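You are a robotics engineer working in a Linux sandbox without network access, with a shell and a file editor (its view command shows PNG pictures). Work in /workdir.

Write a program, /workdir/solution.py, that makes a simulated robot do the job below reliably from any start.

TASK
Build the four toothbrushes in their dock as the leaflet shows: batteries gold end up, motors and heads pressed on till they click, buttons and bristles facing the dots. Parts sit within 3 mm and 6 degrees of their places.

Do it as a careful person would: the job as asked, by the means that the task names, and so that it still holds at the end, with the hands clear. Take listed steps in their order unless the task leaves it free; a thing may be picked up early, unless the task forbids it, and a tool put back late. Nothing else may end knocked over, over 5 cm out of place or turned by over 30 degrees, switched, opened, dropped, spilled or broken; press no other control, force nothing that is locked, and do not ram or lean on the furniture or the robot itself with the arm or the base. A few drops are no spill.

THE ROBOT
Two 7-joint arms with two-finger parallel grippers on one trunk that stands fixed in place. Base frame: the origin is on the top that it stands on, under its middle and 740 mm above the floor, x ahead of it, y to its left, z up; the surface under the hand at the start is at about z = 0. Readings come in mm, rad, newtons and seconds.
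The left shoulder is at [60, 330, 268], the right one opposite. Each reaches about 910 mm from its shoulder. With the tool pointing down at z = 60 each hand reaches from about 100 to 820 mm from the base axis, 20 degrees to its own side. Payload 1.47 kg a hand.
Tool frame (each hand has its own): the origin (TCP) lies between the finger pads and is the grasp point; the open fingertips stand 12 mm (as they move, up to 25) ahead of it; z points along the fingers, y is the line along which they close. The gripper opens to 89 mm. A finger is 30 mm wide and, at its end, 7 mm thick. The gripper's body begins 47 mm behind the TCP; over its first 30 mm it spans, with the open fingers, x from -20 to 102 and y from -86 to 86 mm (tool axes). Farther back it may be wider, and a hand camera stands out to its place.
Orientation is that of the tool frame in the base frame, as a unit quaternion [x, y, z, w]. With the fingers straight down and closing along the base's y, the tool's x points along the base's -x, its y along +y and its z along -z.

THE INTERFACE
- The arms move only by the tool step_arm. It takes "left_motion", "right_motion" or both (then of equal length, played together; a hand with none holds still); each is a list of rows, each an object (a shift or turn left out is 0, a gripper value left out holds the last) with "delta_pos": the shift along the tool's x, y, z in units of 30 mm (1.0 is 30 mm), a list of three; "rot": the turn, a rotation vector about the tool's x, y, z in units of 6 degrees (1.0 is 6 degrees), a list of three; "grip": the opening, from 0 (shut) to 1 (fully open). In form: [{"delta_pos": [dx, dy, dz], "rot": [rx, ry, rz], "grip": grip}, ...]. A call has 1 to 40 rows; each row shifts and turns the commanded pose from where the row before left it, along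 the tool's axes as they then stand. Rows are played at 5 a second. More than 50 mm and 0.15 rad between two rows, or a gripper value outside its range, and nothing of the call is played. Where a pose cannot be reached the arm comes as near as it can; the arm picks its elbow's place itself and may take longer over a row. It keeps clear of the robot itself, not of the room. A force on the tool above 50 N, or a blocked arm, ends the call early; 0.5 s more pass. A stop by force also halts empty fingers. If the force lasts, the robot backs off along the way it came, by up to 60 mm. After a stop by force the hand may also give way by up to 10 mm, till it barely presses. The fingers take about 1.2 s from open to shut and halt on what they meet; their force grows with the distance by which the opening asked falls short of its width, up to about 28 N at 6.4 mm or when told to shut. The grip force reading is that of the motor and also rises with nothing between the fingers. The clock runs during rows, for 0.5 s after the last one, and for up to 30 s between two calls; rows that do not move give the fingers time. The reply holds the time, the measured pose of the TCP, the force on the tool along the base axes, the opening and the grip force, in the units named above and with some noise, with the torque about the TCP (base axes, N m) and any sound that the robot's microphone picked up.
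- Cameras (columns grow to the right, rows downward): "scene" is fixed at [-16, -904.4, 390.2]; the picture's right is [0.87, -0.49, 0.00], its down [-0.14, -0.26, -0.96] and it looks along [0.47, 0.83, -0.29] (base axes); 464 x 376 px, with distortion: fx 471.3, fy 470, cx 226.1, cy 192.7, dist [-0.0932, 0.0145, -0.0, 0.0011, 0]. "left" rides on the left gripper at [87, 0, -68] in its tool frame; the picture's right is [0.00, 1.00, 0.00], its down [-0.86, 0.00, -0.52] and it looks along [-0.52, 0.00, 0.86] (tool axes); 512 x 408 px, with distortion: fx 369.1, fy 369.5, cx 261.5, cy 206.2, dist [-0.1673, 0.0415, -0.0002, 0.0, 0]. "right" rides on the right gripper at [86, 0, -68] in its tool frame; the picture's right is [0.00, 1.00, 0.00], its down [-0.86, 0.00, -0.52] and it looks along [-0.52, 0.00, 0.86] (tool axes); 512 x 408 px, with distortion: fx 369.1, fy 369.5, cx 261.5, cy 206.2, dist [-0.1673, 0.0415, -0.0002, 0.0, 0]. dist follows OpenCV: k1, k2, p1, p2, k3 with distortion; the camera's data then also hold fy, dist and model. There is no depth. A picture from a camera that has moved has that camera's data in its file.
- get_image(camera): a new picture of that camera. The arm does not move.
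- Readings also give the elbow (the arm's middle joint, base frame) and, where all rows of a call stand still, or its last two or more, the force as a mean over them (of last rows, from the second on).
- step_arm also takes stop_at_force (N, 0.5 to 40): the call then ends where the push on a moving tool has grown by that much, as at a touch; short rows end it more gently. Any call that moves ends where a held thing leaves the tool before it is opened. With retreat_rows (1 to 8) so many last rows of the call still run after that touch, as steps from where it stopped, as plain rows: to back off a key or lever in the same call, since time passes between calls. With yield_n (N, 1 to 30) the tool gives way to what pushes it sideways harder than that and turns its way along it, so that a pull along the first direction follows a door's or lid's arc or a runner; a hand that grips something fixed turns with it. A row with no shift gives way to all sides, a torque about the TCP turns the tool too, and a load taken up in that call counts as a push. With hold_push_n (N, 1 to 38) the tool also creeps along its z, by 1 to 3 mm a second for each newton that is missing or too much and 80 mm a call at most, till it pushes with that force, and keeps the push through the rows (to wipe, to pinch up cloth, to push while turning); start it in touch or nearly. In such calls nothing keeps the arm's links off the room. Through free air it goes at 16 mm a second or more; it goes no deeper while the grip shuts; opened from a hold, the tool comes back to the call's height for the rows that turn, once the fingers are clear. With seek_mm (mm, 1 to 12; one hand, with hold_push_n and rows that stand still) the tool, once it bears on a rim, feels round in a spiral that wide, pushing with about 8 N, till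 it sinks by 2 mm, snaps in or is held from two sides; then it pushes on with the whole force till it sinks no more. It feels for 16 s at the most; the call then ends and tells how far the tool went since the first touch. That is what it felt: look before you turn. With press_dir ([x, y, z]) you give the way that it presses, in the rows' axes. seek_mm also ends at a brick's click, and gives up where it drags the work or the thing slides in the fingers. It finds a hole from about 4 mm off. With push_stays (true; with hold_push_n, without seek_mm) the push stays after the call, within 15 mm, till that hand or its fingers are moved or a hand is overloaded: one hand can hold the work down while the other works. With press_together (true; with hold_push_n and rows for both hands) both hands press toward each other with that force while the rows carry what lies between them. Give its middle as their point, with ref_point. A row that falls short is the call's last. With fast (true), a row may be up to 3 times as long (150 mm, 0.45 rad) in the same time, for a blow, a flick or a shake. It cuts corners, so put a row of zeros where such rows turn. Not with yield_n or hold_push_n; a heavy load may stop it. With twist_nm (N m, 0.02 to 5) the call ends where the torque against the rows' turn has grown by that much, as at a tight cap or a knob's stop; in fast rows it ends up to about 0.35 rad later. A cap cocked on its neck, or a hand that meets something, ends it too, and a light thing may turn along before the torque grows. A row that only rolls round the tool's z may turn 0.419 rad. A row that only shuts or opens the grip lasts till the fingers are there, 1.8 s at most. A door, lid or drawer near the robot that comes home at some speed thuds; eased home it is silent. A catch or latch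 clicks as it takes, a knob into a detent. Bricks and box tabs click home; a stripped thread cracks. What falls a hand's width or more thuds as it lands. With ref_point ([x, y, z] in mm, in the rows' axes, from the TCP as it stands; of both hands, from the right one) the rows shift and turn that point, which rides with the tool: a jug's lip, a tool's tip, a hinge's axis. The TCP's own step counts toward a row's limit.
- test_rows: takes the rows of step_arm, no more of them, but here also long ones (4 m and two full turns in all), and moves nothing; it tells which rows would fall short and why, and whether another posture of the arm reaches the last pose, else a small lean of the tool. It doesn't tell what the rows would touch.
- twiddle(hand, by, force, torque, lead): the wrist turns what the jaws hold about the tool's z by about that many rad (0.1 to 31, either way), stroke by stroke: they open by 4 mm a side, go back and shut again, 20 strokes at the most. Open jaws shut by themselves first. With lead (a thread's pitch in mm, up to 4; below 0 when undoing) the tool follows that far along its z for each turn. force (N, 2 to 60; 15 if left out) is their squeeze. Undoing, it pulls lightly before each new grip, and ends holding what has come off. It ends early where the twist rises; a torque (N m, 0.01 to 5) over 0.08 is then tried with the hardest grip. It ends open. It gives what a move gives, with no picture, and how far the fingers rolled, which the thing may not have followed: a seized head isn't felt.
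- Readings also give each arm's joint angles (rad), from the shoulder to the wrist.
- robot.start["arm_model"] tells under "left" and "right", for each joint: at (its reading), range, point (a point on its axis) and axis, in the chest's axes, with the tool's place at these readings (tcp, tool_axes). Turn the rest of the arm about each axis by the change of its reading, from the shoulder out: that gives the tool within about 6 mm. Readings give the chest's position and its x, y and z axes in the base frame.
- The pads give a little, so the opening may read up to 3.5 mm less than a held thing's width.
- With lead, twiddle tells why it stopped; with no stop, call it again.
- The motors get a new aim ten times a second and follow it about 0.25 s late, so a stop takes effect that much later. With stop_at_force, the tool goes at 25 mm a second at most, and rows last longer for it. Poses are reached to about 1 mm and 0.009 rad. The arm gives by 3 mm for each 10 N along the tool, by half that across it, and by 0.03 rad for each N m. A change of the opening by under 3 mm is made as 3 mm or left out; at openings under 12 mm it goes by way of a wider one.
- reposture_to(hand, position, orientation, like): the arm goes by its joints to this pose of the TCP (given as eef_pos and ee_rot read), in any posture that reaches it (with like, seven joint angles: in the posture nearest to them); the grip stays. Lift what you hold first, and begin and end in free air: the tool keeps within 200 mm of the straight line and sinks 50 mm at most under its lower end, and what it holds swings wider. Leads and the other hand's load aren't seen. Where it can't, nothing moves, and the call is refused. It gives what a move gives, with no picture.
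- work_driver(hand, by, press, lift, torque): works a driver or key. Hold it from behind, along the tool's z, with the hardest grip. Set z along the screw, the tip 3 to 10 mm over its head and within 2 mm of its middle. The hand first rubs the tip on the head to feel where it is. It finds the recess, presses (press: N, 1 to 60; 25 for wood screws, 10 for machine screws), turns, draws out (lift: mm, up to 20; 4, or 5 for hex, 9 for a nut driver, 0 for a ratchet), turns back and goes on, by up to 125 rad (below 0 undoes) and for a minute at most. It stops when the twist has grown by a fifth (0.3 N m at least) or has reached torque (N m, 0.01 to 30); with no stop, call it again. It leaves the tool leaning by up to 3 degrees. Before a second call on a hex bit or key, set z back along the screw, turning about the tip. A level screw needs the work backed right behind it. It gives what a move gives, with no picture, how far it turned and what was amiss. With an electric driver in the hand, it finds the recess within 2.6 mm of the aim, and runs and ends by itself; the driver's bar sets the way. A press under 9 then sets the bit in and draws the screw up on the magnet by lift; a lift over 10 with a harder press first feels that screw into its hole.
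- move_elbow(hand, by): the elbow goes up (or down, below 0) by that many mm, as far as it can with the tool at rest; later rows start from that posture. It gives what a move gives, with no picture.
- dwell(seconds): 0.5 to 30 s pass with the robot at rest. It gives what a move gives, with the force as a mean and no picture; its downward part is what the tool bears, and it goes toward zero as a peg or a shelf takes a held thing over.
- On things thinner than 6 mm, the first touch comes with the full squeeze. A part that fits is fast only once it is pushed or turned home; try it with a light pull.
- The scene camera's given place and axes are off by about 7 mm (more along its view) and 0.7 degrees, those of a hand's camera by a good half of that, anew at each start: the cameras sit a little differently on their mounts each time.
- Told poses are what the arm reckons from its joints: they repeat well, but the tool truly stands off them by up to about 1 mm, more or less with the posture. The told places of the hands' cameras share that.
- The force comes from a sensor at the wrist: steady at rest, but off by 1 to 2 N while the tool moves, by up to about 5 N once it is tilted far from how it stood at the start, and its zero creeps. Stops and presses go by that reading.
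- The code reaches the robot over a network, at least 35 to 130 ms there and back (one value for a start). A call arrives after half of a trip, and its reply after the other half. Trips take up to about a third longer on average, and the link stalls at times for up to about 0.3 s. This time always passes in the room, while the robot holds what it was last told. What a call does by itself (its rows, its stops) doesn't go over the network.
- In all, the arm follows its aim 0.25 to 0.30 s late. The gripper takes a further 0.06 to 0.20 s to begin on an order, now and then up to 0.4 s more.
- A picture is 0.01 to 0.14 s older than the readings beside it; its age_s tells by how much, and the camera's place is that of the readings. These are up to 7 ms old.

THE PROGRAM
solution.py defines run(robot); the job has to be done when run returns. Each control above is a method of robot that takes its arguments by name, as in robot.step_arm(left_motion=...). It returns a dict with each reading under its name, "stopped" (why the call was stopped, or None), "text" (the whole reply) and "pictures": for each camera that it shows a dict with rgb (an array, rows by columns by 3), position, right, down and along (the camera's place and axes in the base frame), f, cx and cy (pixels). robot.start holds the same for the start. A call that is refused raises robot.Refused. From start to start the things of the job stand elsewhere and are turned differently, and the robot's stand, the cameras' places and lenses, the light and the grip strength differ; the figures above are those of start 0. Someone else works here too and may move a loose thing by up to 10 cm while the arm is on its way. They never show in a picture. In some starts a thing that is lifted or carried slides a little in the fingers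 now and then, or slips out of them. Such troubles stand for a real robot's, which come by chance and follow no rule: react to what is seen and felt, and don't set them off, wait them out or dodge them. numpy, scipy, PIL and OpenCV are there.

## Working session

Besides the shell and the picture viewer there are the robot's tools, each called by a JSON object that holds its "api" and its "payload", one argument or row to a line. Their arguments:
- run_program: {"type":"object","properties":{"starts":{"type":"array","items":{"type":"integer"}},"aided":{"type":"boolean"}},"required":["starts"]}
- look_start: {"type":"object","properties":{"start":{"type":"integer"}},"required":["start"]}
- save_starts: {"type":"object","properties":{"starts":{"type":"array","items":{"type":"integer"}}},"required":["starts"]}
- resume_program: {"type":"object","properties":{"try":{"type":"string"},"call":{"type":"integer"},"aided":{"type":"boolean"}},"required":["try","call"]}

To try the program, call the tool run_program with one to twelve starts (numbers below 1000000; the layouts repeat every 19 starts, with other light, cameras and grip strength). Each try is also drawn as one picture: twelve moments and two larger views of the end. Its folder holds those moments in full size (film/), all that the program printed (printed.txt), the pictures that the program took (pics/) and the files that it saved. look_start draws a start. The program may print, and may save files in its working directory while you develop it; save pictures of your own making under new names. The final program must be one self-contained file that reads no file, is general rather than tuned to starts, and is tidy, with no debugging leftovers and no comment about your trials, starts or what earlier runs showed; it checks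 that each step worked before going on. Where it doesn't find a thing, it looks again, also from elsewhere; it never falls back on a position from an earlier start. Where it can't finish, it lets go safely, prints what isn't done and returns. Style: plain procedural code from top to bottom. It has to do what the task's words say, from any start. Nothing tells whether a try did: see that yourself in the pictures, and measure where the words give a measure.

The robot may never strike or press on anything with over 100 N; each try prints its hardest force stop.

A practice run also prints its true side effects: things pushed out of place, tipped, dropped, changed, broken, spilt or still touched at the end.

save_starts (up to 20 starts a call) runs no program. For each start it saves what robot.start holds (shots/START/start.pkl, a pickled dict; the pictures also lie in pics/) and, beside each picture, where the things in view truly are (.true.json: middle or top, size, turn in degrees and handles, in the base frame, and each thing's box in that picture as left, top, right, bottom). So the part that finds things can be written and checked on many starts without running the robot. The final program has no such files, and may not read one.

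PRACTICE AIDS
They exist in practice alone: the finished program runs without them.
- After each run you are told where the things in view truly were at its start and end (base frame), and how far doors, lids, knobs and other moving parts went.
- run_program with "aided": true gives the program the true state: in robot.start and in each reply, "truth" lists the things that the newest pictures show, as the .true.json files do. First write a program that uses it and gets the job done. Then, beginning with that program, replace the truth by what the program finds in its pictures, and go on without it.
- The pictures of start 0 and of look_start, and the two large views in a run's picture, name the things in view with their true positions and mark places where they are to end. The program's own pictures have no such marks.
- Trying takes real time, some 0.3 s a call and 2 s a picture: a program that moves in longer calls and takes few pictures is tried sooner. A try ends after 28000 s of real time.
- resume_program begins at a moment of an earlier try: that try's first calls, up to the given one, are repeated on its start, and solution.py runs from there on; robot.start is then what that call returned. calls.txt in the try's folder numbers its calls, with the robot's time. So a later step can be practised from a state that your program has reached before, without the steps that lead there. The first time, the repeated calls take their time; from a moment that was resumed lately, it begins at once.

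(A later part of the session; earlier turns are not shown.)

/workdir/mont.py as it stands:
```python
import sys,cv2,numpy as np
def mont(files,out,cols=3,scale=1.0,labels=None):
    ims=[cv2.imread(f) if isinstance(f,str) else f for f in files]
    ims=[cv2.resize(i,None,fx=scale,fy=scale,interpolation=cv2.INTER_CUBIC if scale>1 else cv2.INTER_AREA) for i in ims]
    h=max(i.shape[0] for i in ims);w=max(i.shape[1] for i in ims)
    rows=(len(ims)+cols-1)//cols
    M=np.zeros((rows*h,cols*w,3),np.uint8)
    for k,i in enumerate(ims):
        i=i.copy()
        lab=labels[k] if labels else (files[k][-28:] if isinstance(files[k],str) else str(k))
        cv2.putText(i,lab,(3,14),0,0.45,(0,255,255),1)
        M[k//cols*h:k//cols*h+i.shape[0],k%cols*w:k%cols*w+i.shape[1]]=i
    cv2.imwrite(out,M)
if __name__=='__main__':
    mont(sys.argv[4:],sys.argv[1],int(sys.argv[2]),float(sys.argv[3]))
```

View /workdir/v/a.png

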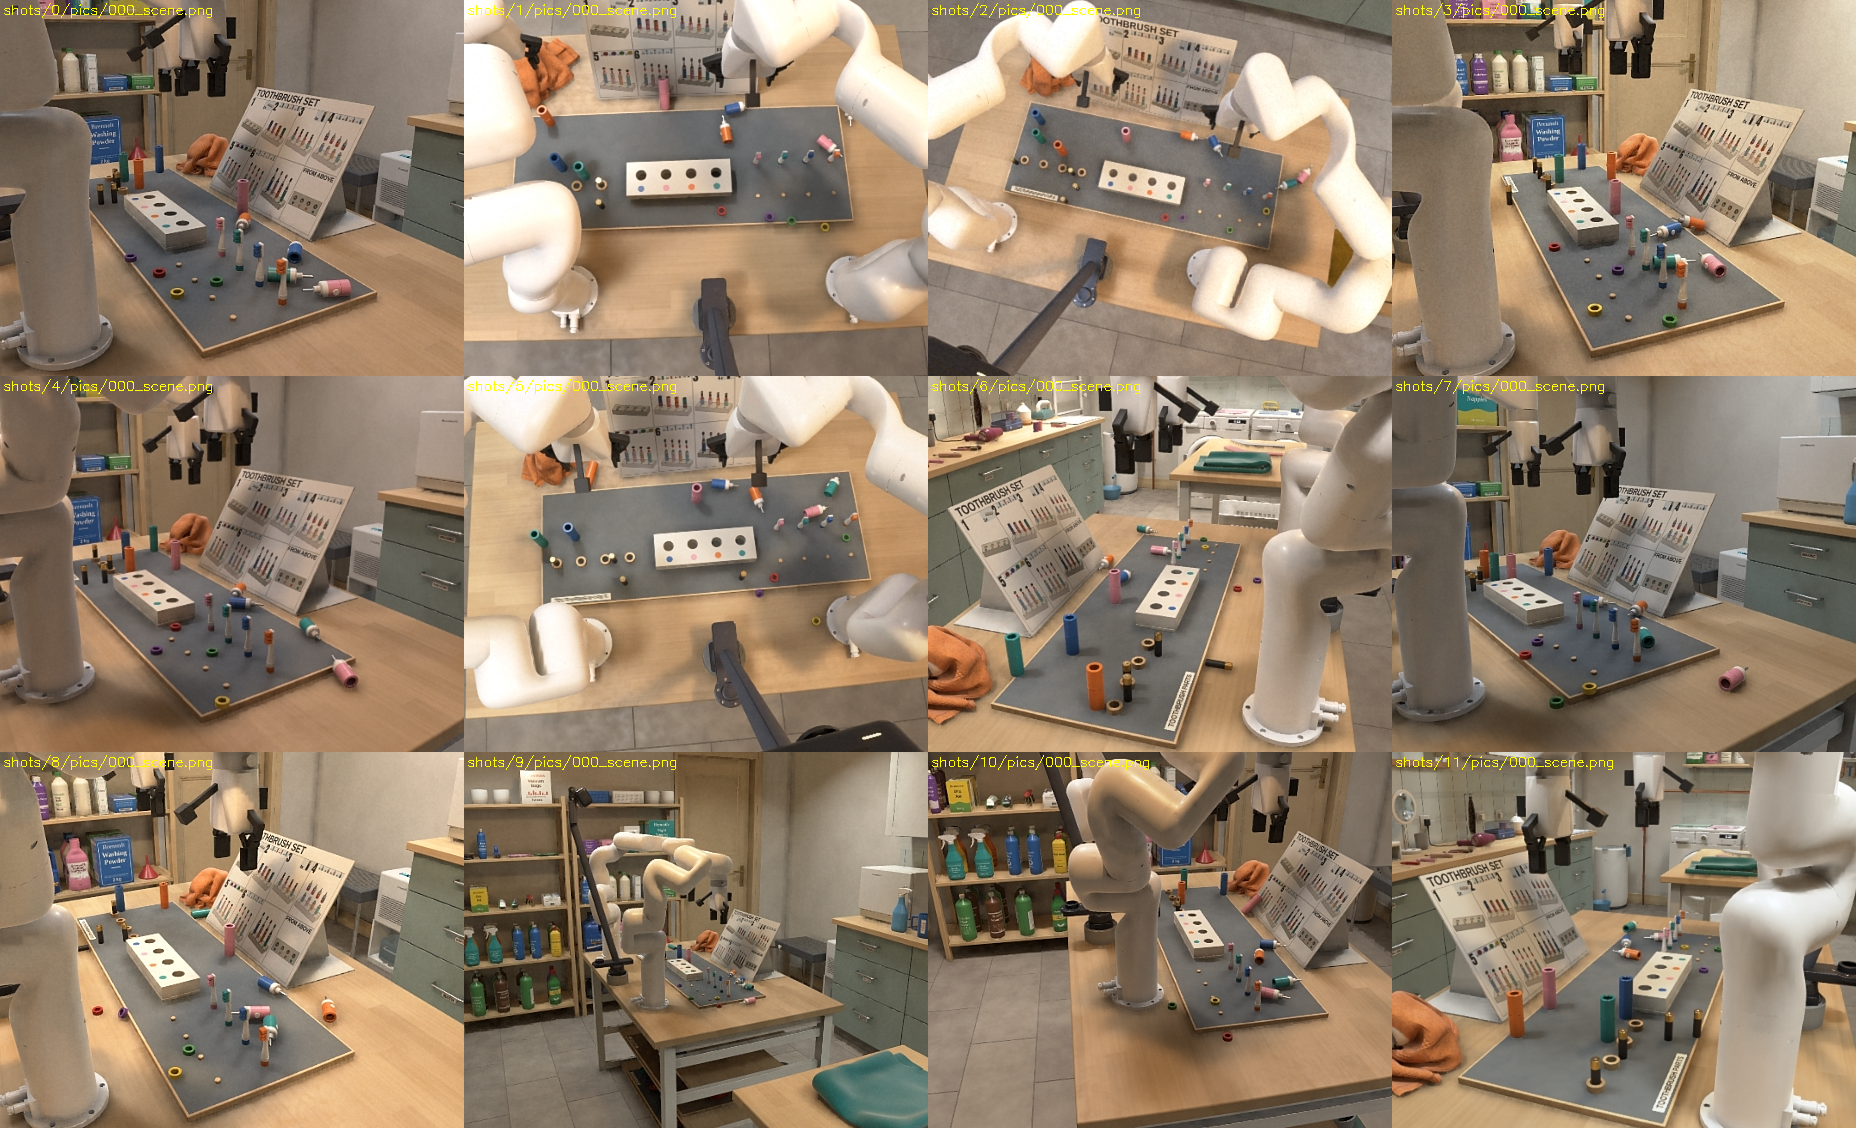

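```bash
cd /workdir; python3 - <<'E'
import json,pickle,glob
for s in range(19):
    T={}
    for f in glob.glob(f'shots/{s}/pics/*.true.json'):
        for x in json.load(open(f))['things']:
            T[(x['name'],tuple(x['centre']))]=x
    print('---',s,len(T))
    o=[]
    for x in sorted(T.values(),key=lambda x:x['name'].split()[::-1]):
        n=x['name'].split()
        o.append(f"{n[0][:3]}.{n[-1][:3]}({x['centre'][0]:.0f},{x['centre'][1]:.0f},{x['centre'][2]:.0f}"+(f" T{x['tilt']} Y{x['yaw']:.0f}" if x['tilt'] else '')+")")
    print(' '.join(o))
E
```

```text
--- 0 16
too.bat(276,158,37) too.bat(313,249,37) too.bat(317,284,37) too.bat(245,164,37) blu.han(473,361,51) ora.han(368,240,51) pin.han(509,-49,51) tea.han(353,321,51) blu.hea(360,-344,50) pin.hea(360,-220,50) blu.mot(483,-279,25 T90 Y50) pin.mot(434,-418,25 T90 Y159) gre.rin(305,-305,17) pur.rin(211,-157,17) red.rin(235,-234,17) yel.rin(234,-310,17)
--- 1 16
too.bat(317,260,37) too.bat(264,259,37) blu.han(368,361,51) ora.han(494,399,51) pin.han(550,102,35 T45 Y-64) tea.han(344,303,51) blu.hea(360,-244,50) ora.hea(360,-306,50) pin.hea(360,-120,50) blu.mot(513,-90,24 T90 Y-166) ora.mot(454,-50,24 T90 Y97) pin.mot(394,-311,24 T90 Y136) gre.rin(211,-196,17) pur.rin(223,-144,17) red.rin(242,-30,17) yel.rin(195,-278,5)
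--- 2 16
too.bat(169,136,37) too.bat(259,136,37) too.bat(216,111,37) too.bat(254,321,37) blu.han(404,281,51) ora.han(320,186,51) pin.han(405,-1,51) tea.han(343,262,51) blu.hea(310,-394,50) pin.hea(310,-270,50) blu.mot(439,-283,24 T90 Y130) pin.mot(420,-577,13 T90 Y61) gre.rin(191,-370,17) pur.rin(197,-222,17) red.rin(186,-171,17) yel.rin(272,-470,17)
--- 3 16
too.bat(199,210,25) too.bat(308,423,37) too.bat(309,362,37) too.bat(303,231,37) blu.han(451,418,51) ora.han(497,286,51) pin.han(410,34,51) tea.han(353,310,51) blu.hea(360,-294,50) pin.hea(360,-170,50) blu.mot(452,-124,25 T90 Y-177) pin.mot(466,-265,25 T90 Y118) gre.rin(327,-384,17) pur.rin(314,-224,17) red.rin(236,-100,17) yel.rin(239,-322,17)
--- 4 16
too.bat(234,71,37) too.bat(317,122,37) too.bat(279,54,37) too.bat(317,246,37) blu.han(402,222,51) ora.han(352,64,51) pin.han(478,55,51) tea.han(502,248,51) blu.hea(360,-444,50) pin.hea(360,-320,50) blu.mot(480,-272,24 T90 Y-131) pin.mot(463,-566,16 T85 Y-15) gre.rin(313,-405,17) pur.rin(234,-346,17) red.rin(306,-280,17) yel.rin(247,-542,17)
--- 5 16
too.bat(191,-66,37) too.bat(203,226,37) too.bat(263,250,37) too.bat(267,396,37) blu.han(336,349,51) ora.han(508,307,12 T90 Y-107) pin.han(412,28,51) tea.han(326,432,51) blu.hea(310,-294,50) pin.hea(310,-170,50) blu.mot(444,-53,24 T90 Y169) pin.mot(353,-287,24 T90 Y-166) gre.rin(273,-350,17) pur.rin(148,-106,10 T43 Y-92) red.rin(184,-148,17) yel.rin(66,-241,5)
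--- 6 16
too.bat(178,221,7 T90 Y-91) too.bat(292,230,37) too.bat(317,334,37) too.bat(305,367,37) blu.han(449,267,51) ora.han(347,396,51) pin.han(442,53,51) tea.han(516,355,51) blu.hea(360,-294,50) pin.hea(360,-170,50) blu.mot(460,-62,25 T90 Y-161) pin.mot(407,-246,25 T90 Y174) gre.rin(322,-392,17) pur.rin(142,-168,5) red.rin(184,-106,5 T180 Y44) yel.rin(305,-325,17)
--- 7 16
too.bat(317,222,37) too.bat(278,164,37) blu.han(512,201,51) ora.han(350,275,51) pin.han(391,182,51) tea.han(360,225,51) blu.hea(360,-344,50) ora.hea(360,-406,50) pin.hea(360,-220,50) blu.mot(468,-133,25 T90 Y-48) ora.mot(500,-223,25 T90 Y29) pin.mot(457,-540,12 T90 Y-76) gre.rin(193,-439,5) pur.rin(258,-246,17) red.rin(215,-287,17) yel.rin(242,-449,17)
--- 8 16
too.bat(179,185,7 T90 Y90) too.bat(237,182,37) too.bat(297,165,37) too.bat(317,346,37) blu.han(345,382,51) ora.han(472,344,51) pin.han(497,-32,51) tea.han(559,244,12 T90 Y-98) blu.hea(360,-344,50) pin.hea(360,-220,50) blu.mot(496,-227,24 T90 Y-169) pin.mot(407,-281,24 T90 Y64) gre.rin(266,-320,17) pur.rin(200,-151,10 T50 Y-90) red.rin(158,-113,5) yel.rin(224,-362,17)
--- 9 16
too.bat(317,222,37) too.boa(362,-30,12) too.doc(322,-30,30) blu.han(392,198,51) ora.han(343,369,51) pin.han(400,99,51) tea.han(447,441,12 T90 Y4) blu.hea(360,-344,50) ora.hea(360,-406,50) pin.hea(360,-220,50) tea.hea(360,-282,50) too.lea(652,-44,133) blu.mot(482,-275,25 T90 Y160) ora.mot(499,-178,25 T90 Y-131) pin.mot(404,-485,12 T90 Y-84) tea.mot(476,-346,25 T90 Y179)
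--- 10 16
too.bat(254,94,37) too.bat(266,132,37) blu.han(458,249,51) ora.han(289,191,51) pin.han(501,86,35 T43 Y40) tea.han(330,327,51) blu.hea(310,-394,50) ora.hea(310,-456,50) pin.hea(310,-270,50) blu.mot(466,-182,25 T90 Y-53) ora.mot(407,-226,25 T90 Y140) pin.mot(367,-422,25 T90 Y-90) tea.mot(423,-373,25 T90 Y30) gre.rin(131,-394,5 T180 Y50) red.rin(221,-527,5 T180 Y112) yel.rin(227,-412,17)
--- 11 16
too.bat(205,177,37) too.bat(258,256,37) too.bat(162,151,37) too.bat(267,346,37) blu.han(297,124,51) ora.han(449,249,51) pin.han(446,133,51) tea.han(299,212,51) blu.hea(310,-344,50) pin.hea(310,-220,50) blu.mot(423,-257,25 T90 Y109) ora.mot(399,-181,25 T90 Y-10) pin.mot(359,-335,25 T90 Y22) gre.rin(190,-313,17) pur.rin(201,-152,17) yel.rin(276,-298,17)
--- 12 16
too.bat(289,278,37) too.bat(210,281,37) too.bat(313,407,37) too.bat(236,248,37) blu.han(475,300,51) ora.han(469,350,51) pin.han(362,242,51) tea.han(325,485,51) blu.hea(360,-244,50) ora.hea(360,-306,50) pin.hea(360,-120,50) blu.mot(484,-162,25 T90 Y-12) ora.mot(491,2,25 T90 Y-121) pin.mot(402,-267,25 T90 Y110) pur.rin(306,-159,17) red.rin(229,-126,17)
--- 13 16
too.bat(230,-235,37) too.bat(317,122,37) too.bat(271,63,37) too.bat(317,246,37) blu.han(413,262,51) ora.han(492,191,51) pin.han(428,-140,51) tea.han(365,212,51) blu.hea(360,-444,50) pin.hea(360,-320,50) blu.mot(500,-261,25 T90 Y-154) pin.mot(425,-396,25 T90 Y-153) gre.rin(318,-501,17) pur.rin(196,-316,5) red.rin(252,-342,17) yel.rin(213,-443,17)
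--- 14 16
too.bat(317,222,37) too.bat(317,284,37) too.bat(279,143,37) blu.han(447,335,51) ora.han(498,352,51) pin.han(488,117,51) tea.han(386,275,51) blu.hea(360,-344,50) pin.hea(360,-220,50) blu.mot(490,-303,24 T90 Y-139) ora.mot(502,-200,24 T90 Y86) pin.mot(418,-398,24 T90 Y101) gre.rin(324,-404,17) pur.rin(200,-194,10 T50 Y-179) red.rin(194,-123,10 T90 Y-106) yel.rin(284,-361,17)
--- 15 16
too.bat(291,143,37) blu.han(455,315,51) ora.han(426,215,51) pin.han(494,-24,51) tea.han(362,265,51) blu.hea(360,-344,50) ora.hea(360,-406,50) pin.hea(360,-220,50) tea.hea(360,-282,50) blu.mot(573,-232,12 T90 Y-155) ora.mot(499,-99,25 T90 Y127) pin.mot(459,-428,25 T90 Y93) tea.mot(427,-341,25 T90 Y-86) gre.rin(102,-421,5) red.rin(233,-160,17) yel.rin(194,-337,5)
--- 16 16
too.bat(182,203,25) too.bat(225,241,37) too.bat(274,219,37) too.bat(317,396,37) blu.han(326,177,51) ora.han(509,411,51) pin.han(494,103,51) tea.han(381,365,51) blu.hea(360,-294,50) pin.hea(360,-170,50) blu.mot(533,-236,12 T90 Y-4) pin.mot(452,-304,25 T90 Y-112) gre.rin(264,-388,17) pur.rin(85,-139,5) red.rin(245,-196,17) yel.rin(197,-308,10 T90 Y-76)
--- 17 16
too.bat(175,-97,7 T90 Y90) too.bat(298,160,37) too.bat(317,284,37) too.bat(245,185,37) blu.han(371,229,51) ora.han(500,227,51) pin.han(495,118,51) tea.han(435,378,51) blu.hea(360,-344,50) pin.hea(360,-220,50) blu.mot(459,-157,24 T90 Y87) pin.mot(408,-437,24 T90 Y28) gre.rin(212,-420,17) pur.rin(230,-279,17) red.rin(249,-103,17) yel.rin(250,-322,17)
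--- 18 16
too.bat(247,216,37) too.bat(267,396,37) blu.han(297,353,51) ora.han(388,492,12 T90 Y176) pin.han(377,44,51) tea.han(409,250,51) blu.hea(310,-294,50) ora.hea(310,-356,50) pin.hea(310,-170,50) tea.hea(310,-232,50) blu.mot(495,-213,13 T89 Y15) ora.mot(469,-158,24 T90 Y150) pin.mot(456,-360,24 T90 Y168) tea.mot(357,-389,24 T90 Y178) pur.rin(258,-222,17) yel.rin(259,-390,17)
```

View /workdir/v/b.png

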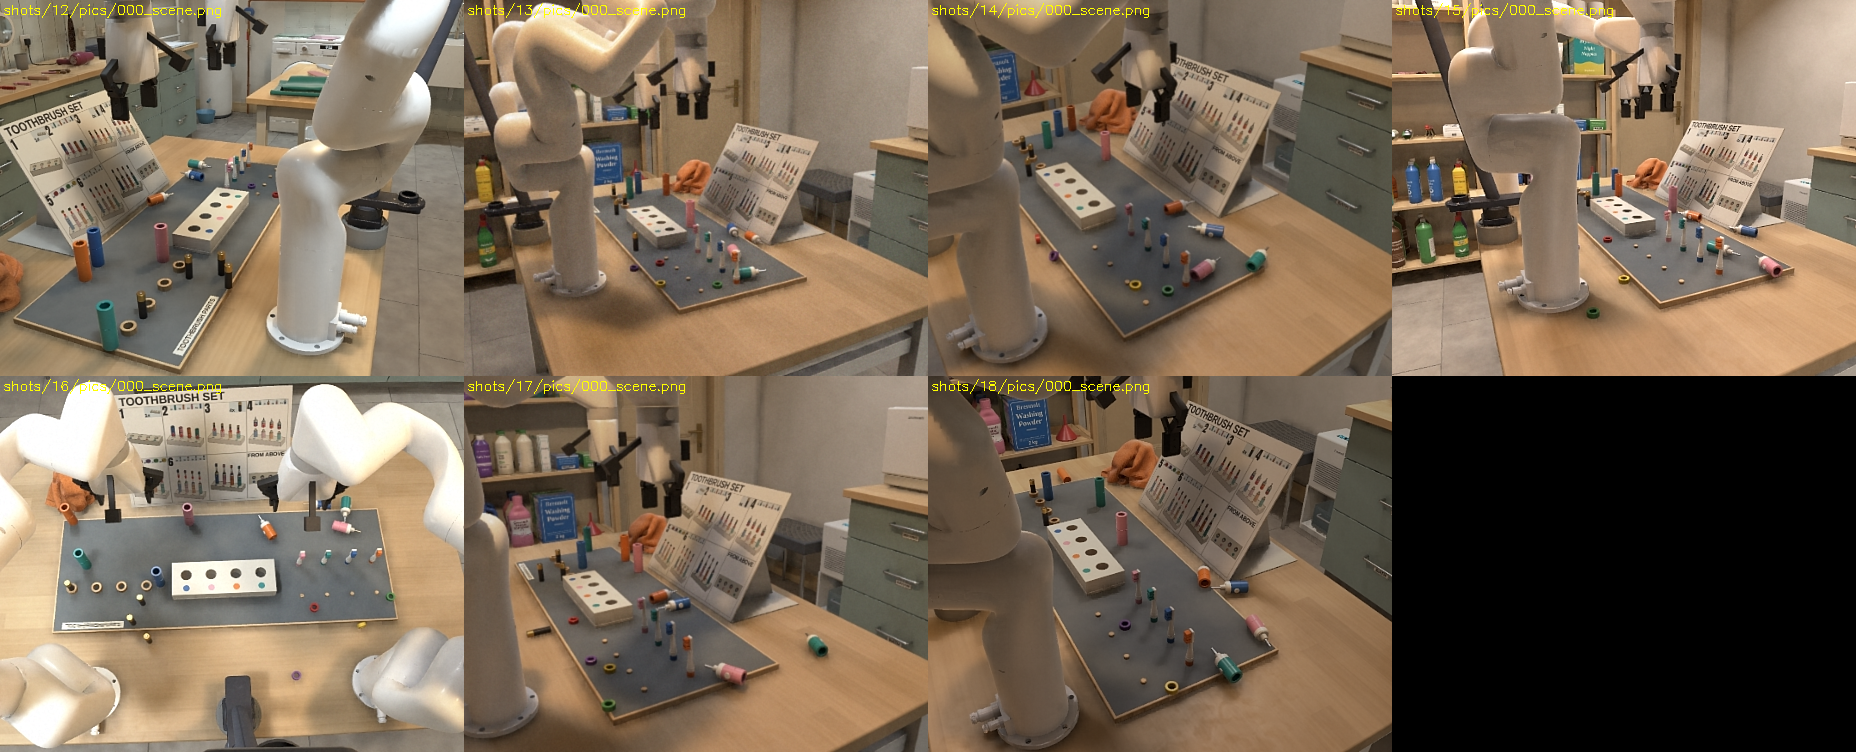

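```bash
cd /workdir; mkdir -p dev; cat > dev/base.py <<'E'
import numpy as np, cv2, pickle, time
from scipy.spatial.transform import Rotation as Rot
S={}
def upd(r):
    S['last']=r
    return r
def pose(h):
    r=S['last']
    return np.array(r[h+'_eef_pos'],float), Rot.from_quat(r[h+'_ee_rot']).as_matrix()
DOWN=np.array([[-1.,0,0],[0,1,0],[0,0,-1]])
def Rz(d): return Rot.from_euler('z',d,degrees=True).as_matrix()
def Ry(d): return Rot.from_euler('y',d,degrees=True).as_matrix()
def Rx(d): return Rot.from_euler('x',d,degrees=True).as_matrix()
def rows_to(p0,R0,p1,R1,mm=45,rad=0.14,grip=None):
    rv=Rot.from_matrix(R0.T@R1).as_rotvec()
    n=int(max(1,np.ceil(np.linalg.norm(p1-p0)/mm),np.ceil(np.linalg.norm(rv)/rad)))
    rows=[];R=R0
    for i in range(n):
        row={'delta_pos':list(map(float,R.T@(p1-p0)/n/30)),'rot':list(map(float,rv/n/np.radians(6)))}
        if grip is not None: row['grip']=grip
        rows.append(row);R=R@Rot.from_rotvec(rv/n).as_matrix()
    return rows
def go(h,p,R=None,mm=45,rad=0.14,grip=None,**kw):
    p0,R0=pose(h)
    if R is None:R=R0
    rows=rows_to(p0,R0,np.array(p,float),R,mm,rad,grip)
    for i in range(0,len(rows),40):
        r=upd(S['robot'].step_arm(**{h+'_motion':rows[i:i+40]},**kw))
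        if r['stopped']: print('STOP',r['stopped']);break
    p2,R2=pose(h)
    print(h,'go',np.round(p,1),'err',np.round(p2-p,1),np.round(np.degrees(Rot.from_matrix(R2@R.T).as_rotvec()),1),'t',r['t'],'F',r[h+'_force'],'op',r[h+'_opening'],'q',r[h+'_joint angles'],list(r.get('pictures',{}).keys()))
    return r
def grip(h,mm):
    r=upd(S['robot'].step_arm(**{h+'_motion':[{'grip':float(np.clip(mm/89,0,1))}]}))
    print(h,'grip',mm,'op',r[h+'_opening'],'gf',r[h+'_grip_force'],'F',r[h+'_force'],r['stopped'])
    return r
def snap(c,name=None):
    r=S['robot'].get_image(camera=c)
    if name: pickle.dump(r,open(name+'.pkl','wb'))
    return r
E
cat > dev/t1.py <<'E'
def run(robot):
    S['robot']=robot;upd(robot.start)
    import os;print(os.getcwd(),os.listdir('.'))
    print([m for m in dir(robot) if not m.startswith('_')])
    r=go('left',[350,330,330],DOWN)
    print(r['text']);print(r.keys())
    r=snap('left');print(r['text']);print(r.keys())
    go('right',[400,-130,280],Ry(-35)@DOWN);snap('right')
    go('right',[520,-140,230],Ry(-35)@DOWN);snap('right')
    go('right',[520,-30,230],Ry(-35)@DOWN);snap('right')
    go('right',[520,50,230],Ry(-35)@DOWN);snap('right')
    go('right',[480,50,150],Ry(-35)@DOWN);snap('right')
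    go('right',[480,-30,150],Ry(-35)@DOWN);snap('right')
    go('right',[480,-140,150],Ry(-35)@DOWN);snap('right')
    go('right',[330,-30,200],DOWN);snap('right')
    go('right',[280,-30,130],DOWN);snap('right')
    go('right',[280,-300,130],DOWN);snap('right')
    go('right',[200,-250,100],DOWN);snap('right')
    go('right',[400,-350,130],DOWN);snap('right')
    go('right',[450,-230,130],DOWN);snap('right')
    go('left',[250,230,130],DOWN);snap('left')
    go('left',[350,300,150],DOWN);snap('left')
E
cat > mk.sh <<'E'
#!/bin/bash
cat "$@" > /workdir/solution.py
E
chmod +x mk.sh; ./mk.sh dev/base.py dev/t1.py
```

```text
(no output)
```

{"api": "run_program", "payload": {
  "starts": [0],
  "aided": true
}}

```text
start 0: the program ran to its end; ended at 26 s after 32 calls; force stops 0; side effects: none; picture: runs/003_start0/film.png
truly, at the start (base frame, mm): blue brush handle middle [473.0, 361.0, 51.0], turned 11.0 degrees; toothbrush battery middle [276.0, 158.0, 37.0], turned -45.0 degrees; yellow name ring middle [234.0, -310.0, 17.0], turned 172.0 degrees; pink brush handle middle [509.0, -49.0, 51.0], turned 148.0 degrees; toothbrush battery middle [313.0, 249.0, 37.0], turned -119.0 degrees; green name ring middle [305.0, -305.0, 17.0], turned 94.0 degrees; orange brush handle middle [368.0, 240.0, 51.0], turned 146.0 degrees; toothbrush battery middle [317.0, 284.0, 37.0], turned -90.0 degrees; purple name ring middle [211.0, -157.0, 17.0], turned 160.0 degrees; teal brush handle middle [353.0, 321.0, 51.0], turned -176.0 degrees; toothbrush battery middle [245.0, 164.0, 37.0], turned 81.0 degrees; red name ring middle [235.0, -234.0, 17.0], turned 25.0 degrees; blue brush motor middle [483.0, -279.0, 25.0], turned 50.0 degrees; blue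 brush head middle [360.0, -344.0, 50.0], turned -90.0 degrees; pink brush motor middle [434.0, -418.0, 25.0], turned 159.0 degrees; pink brush head middle [360.0, -220.0, 50.0], turned -90.0 degrees
truly, at the end (base frame, mm): blue brush handle middle [473.0, 361.0, 51.0], turned 11.0 degrees; toothbrush battery middle [276.0, 158.0, 37.0], turned -45.0 degrees; yellow name ring middle [234.0, -310.0, 17.0], turned 172.0 degrees; pink brush handle middle [509.0, -49.0, 51.0], turned 148.0 degrees; toothbrush battery middle [313.0, 249.0, 37.0], turned -119.0 degrees; green name ring middle [305.0, -305.0, 17.0], turned 94.0 degrees; orange brush handle middle [368.0, 240.0, 51.0], turned 146.0 degrees; toothbrush battery middle [317.0, 284.0, 37.0], turned -90.0 degrees; purple name ring middle [211.0, -157.0, 17.0], turned 160.0 degrees; teal brush handle middle [353.0, 321.0, 51.0], turned -176.0 degrees; toothbrush battery middle [245.0, 164.0, 37.0], turned 81.0 degrees; red name ring middle [235.0, -234.0, 17.0], turned 25.0 degrees; blue brush motor middle [483.0, -279.0, 25.0], turned 50.0 degrees; blue brush head middle [360.0, -344.0, 50.0], turned -90.0 degrees; pink brush motor middle [434.0, -418.0, 25.0], turned 159.0 degrees; pink brush head middle [360.0, -220.0, 50.0], turned -90.0 degrees
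ght_joint angles', 'right_elbow', "left joints allow a turn about the tool's z of", 'chest position', 'chest axes', 'truth', 'pictures'])
taken
dict_keys(['stopped', 'text', 'taken', 'truth', 'pictures'])
right go [ 400 -130  280] err [ 0.2 -0.1 -0.2] [-0.3  0.3 -0.3] t 3.4 F [0.8, 0.2, -0.2] op 88.8 q [0.819, -0.62, -0.119, 2.62, -0.677, 0.771, -2.026] []
right go [ 520 -140  230] err [0.7 0.8 0.8] [ 0.1 -0.2  0.1] t 4.7 F [1.1, 0.2, -0.4] op 88.8 q [0.724, -0.192, -0.297, 2.433, -0.768, 0.422, -2.093] []
right go [520 -30 230] err [-0.8  0.6 -0.2] [ 0.1 -0.3  0.1] t 6.0 F [0.7, 0.0, -0.3] op 88.8 q [0.806, 0.005, -0.15, 2.211, -0.752, 0.539, -1.906] []
right go [520  50 230] err [ 0.2 -0.6  0.8] [0.1 0.2 0. ] t 7.9 F [0.6, 0.1, -0.4] op 88.8 q [0.862, 0.175, -0.077, 1.988, -0.703, 0.651, -1.854] []
right go [480  50 150] err [-0.9  0.9 -0.2] [-0.1 -0.3  0.1] t 10.0 F [0.5, 0.3, -0.2] op 88.8 q [0.915, 0.229, -0.089, 2.135, -0.93, 0.534, -1.552] []
right go [480 -30 150] err [ 0.1 -0.6 -0.1] [ 0.1  0.2 -0.1] t 11.3 F [1.0, -0.2, -0.3] op 88.8 q [0.822, 0.066, -0.15, 2.349, -1.019, 0.419, -1.578] []
right go [ 480 -140  150] err [ 0.2 -0.1  0.9] [0.2 0.2 0.1] t 12.6 F [0.7, 0.1, -0.1] op 88.8 q [0.672, -0.119, -0.271, 2.571, -1.161, 0.272, -1.674] []
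right go [330 -30 200] err [-0.5  0.8 -1.6] [-0.3 -0.1  0. ] t 14.3 F [-0.3, 0.5, -0.5] op 88.8 q [1.14, -0.19, -0.284, 2.327, -0.07, 1.002, -2.244] []
right go [280 -30 130] err [ 0.5 -0.5 -0.5] [ 0.  -0.1 -0.2] t 15.4 F [-0.3, -0.1, -0.4] op 88.8 q [1.164, -0.182, -0.227, 2.541, -0.061, 0.778, -2.155] []
right go [ 280 -300  130] err [ 0.1  0.3 -0.2] [0.3 0.1 0. ] t 17.4 F [-0.6, 0.0, -0.5] op 88.8 q [0.635, -0.935, -0.562, 2.972, -0.501, 1.08, -2.611] []
right go [ 200 -250  100] err [ 1.1 -0.9  0.1] [-0.3 -0.2  0.3] t 18.8 F [0.2, 0.2, 0.1] op 88.8 q [1.096, -1.468, -0.81, 3.163, -0.817, 1.456, -2.037] []
right go [ 400 -350  130] err [-1.3  0.1 -0.9] [-0.3  0.2  0. ] t 21.3 F [-0.1, 0.2, -0.5] op 88.8 q [1.347, -1.126, -1.26, 2.546, -1.072, 1.374, -2.368] []
right go [ 450 -230  130] err [ 0.5 -0.2  0.6] [ 0.3  0.  -0.1] t 22.7 F [0.0, -0.2, -0.2] op 88.8 q [1.833, -0.981, -1.403, 2.347, -1.025, 1.269, -2.136] []
left go [250 230 130] err [-1.   0.3 -0.7] [0.2 0.  0. ] t 24.6 F [-0.1, 0.3, -0.2] op 88.8 q [0.625, -0.887, -0.161, 3.016, -0.15, 1.012, -2.536] []
left go [350 300 150] err [1.2 0.3 0.3] [0.  0.1 0. ] t 26.0 F [0.0, 0.0, -0.1] op 88.8 q [0.517, -0.564, -0.417, 2.751, -0.272, 0.934, -2.819] []
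```

```bash
cd /workdir; ls runs/003_start0 runs/003_start0/pics; head -c 3500 runs/003_start0/printed.txt; head runs/003_start0/calls.txt
```

```text
runs/003_start0:
calls.txt
film
film.png
pics
printed.txt
solution.py

runs/003_start0/pics:
000_left.json
000_left.png
000_right.json
000_right.png
000_scene.json
000_scene.png
002_left.json
002_left.png
004_right.json
004_right.png
006_right.json
006_right.png
009_right.json
009_right.png
011_right.json
011_right.png
013_right.json
013_right.png
016_right.json
016_right.png
018_right.json
018_right.png
020_right.json
020_right.png
022_right.json
022_right.png
025_right.json
025_right.png
027_right.json
027_right.png
029_right.json
029_right.png
032_right.json
032_right.png
034_left.json
034_left.png
036_left.json
036_left.png
/workdir/runs/003_start0 ['.link', 'solution.py', 'printed.txt', 'pics']
['Refused', 'start']
left go [350 330 330] err [0.  0.2 0.1] [-0.2 -0.1  0.1] t 1.6 F [-0.3, 0.1, 0.1] op 88.8 q [0.531, -0.709, -0.363, 2.311, -0.23, 1.506, -2.878] []
t: 1.6
left_eef_pos: [350.0, 330.2, 330.1]
left_ee_rot: [-0.001, 1.0, -0.002, 0.001]
left_force: [-0.3, 0.1, 0.1]
left_wrist_torque: [-0.01, -0.05, 0.0]
left_opening: 88.8
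left_grip_force: 0.0
left_joint angles: [0.531, -0.709, -0.363, 2.311, -0.23, 1.506, -2.878]
left_elbow: [-63.2, 423.9, 522.0]
right_eef_pos: [362.9, -147.3, 308.8]
right_ee_rot: [0.0, 1.0, 0.0, 0.0]
right_force: [0.0, 0.2, 0.0]
right_wrist_torque: [-0.03, -0.01, 0.0]
right_opening: 88.8
right_grip_force: 0.2
right_joint angles: [0.998, -0.463, -0.368, 2.218, -0.164, 1.361, -2.44]
right_elbow: [29.0, -413.1, 552.1]
left joints allow a turn about the tool's z of: [1.396, -6.283]
chest position: [-0.1, -0.1, 268.1]
chest axes: [[1.0, 0.0001, 0.0], [-0.0001, 1.0, 0.0], [0.0, 0.0, 1.0]]
dict_keys(['stopped', 'text', 't', 'left_eef_pos', 'left_ee_rot', 'left_force', 'left_wrist_torque', 'left_opening', 'left_grip_force', 'left_joint angles', 'left_elbow', 'right_eef_pos', 'right_ee_rot', 'right_force', 'right_wrist_torque', 'right_opening', 'right_grip_force', 'right_joint angles', 'right_elbow', "left joints allow a turn about the tool's z of", 'chest position', 'chest axes', 'truth', 'pictures'])
taken
dict_keys(['stopped', 'text', 'taken', 'truth', 'pictures'])
right go [ 400 -130  280] err [ 0.2 -0.1 -0.2] [-0.3  0.3 -0.3] t 3.4 F [0.8, 0.2, -0.2] op 88.8 q [0.819, -0.62, -0.119, 2.62, -0.677, 0.771, -2.026] []
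right go [ 520 -140  230] err [0.7 0.8 0.8] [ 0.1 -0.2  0.1] t 4.7 F [1.1, 0.2, -0.4] op 88.8 q [0.724, -0.192, -0.297, 2.433, -0.768, 0.422, -2.093] []
right go [520 -30 230] err [-0.8  0.6 -0.2] [ 0.1 -0.3  0.1] t 6.0 F [0.7, 0.0, -0.3] op 88.8 q [0.806, 0.005, -0.15, 2.211, -0.752, 0.539, -1.906] []
right go [520  50 230] err [ 0.2 -0.6  0.8] [0.1 0.2 0. ] t 7.9 F [0.6, 0.1, -0.4] op 88.8 q [0.862, 0.175, -0.077, 1.988, -0.703, 0.651, -1.854] []
right go [480  50 150] err [-0.9  0.9 -0.2] [-0.1 -0.3  0.1] t 10.0 F [0.5, 0.3, -0.2] op 88.8 q [0.915, 0.229, -0.089, 2.135, -0.93, 0.534, -1.552] []
right go [480 -30 150] err [ 0.1 -0.6 -0.1] [ 0.1  0.2 -0.1] t 11.3 F [1.0, -0.2, -0.3] op 88.8 q [0.822, 0.066, -0.15, 2.349, -1.019, 0.419, -1.578] []
right go [ 480 -140  150] err [ 0.2 -0.1  0.9] [0.2 0.2 0.1] t 12.6 F [0.7, 0.1, -0.1] op 88.8 q [0.672, -0.119, -0.271, 2.571, -1.161, 0.272, -1.674] []
right go [330 -30 200] err [-0.5  0.8 -1.6] [-0.3 -0.1  0. ] t 14.3 F [-0.3, 0.5, -0.5] op 88.8 q [1.14, -0.19, -0.284, 2.327, -0.07, 1.002, -2.244] []
right go [280 -30 130] err [ 0.5 -0.5 -0.5] [ 0.  -0.1 -0.2] t 15.4 F [-0.3, -0.1, -0.4] op 88.8 q [1.164, -0.182, -0.227, 2.541, -0.061, 0.778, -2.155] []
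right go [ 280 -300  130] err [ 0.1  0.3 -0.2] [0.3 0.1 0. ] t 17.4 F [-0.6, 0.0, -0.5] op 88.8 q [0.635, -0.935, -0.562, 2.972, -0.501, 1.08, -2.611] []
right go [ 200 -250  100] err [ 1.1 -0.9  0.1] [-0.3 -0.2  0.3] t 18.8 F [0.2, 0.2, 0.1] op 88.8 q [1.096, -1.468, -0.81, 3.163, -0.817, 1.456, -2.037] []
right go [ 400 -350  130] err [-1.3  0.1 -0.9] [-0.3  0.2  0. ] t 21.3 F [-0.1, 0.2, -0.5] op 88.8 q [1.347, -1.126, -1.26, 2.546, -1.072, 1.374, -2.368] []
right go [ 450 -230  130] err [ 0.5 -0.2  0.6] [ 0.3  0.  -0.1] t 22.7 F [0.0, -0.2, -0.2] op 88.8 q [1.833, -0.981, -1.403, 2.347, -1.025, 1.269, -2.136] []
left go [2501 1.6 s step_arm
2 1.7 s get_image
3 3.4 s step_arm
4 3.5 s get_image
5 4.7 s step_arm
6 4.8 s get_image
7 6.0 s step_arm
8 6.0 s get_image
9 7.9 s step_arm
10 8.0 s get_image
```

```bash
cd /workdir; python3 - <<'E'
import cv2
from mont import mont
p='runs/003_start0/pics/'
ims=[cv2.rotate(cv2.imread(p+f'{n:03d}_right.png'),cv2.ROTATE_180) for n in (11,6,13,18)]
mont(ims,'v/a.png',2,1.9)
mont([p+f for f in ['020_right.png','022_right.png','025_right.png','027_right.png','029_right.png','032_right.png']],'v/b.png',3,1.3)
mont([p+f for f in ['034_left.png','036_left.png']],'v/c.png',2,1.8)
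E
```

```text
(no output)
```

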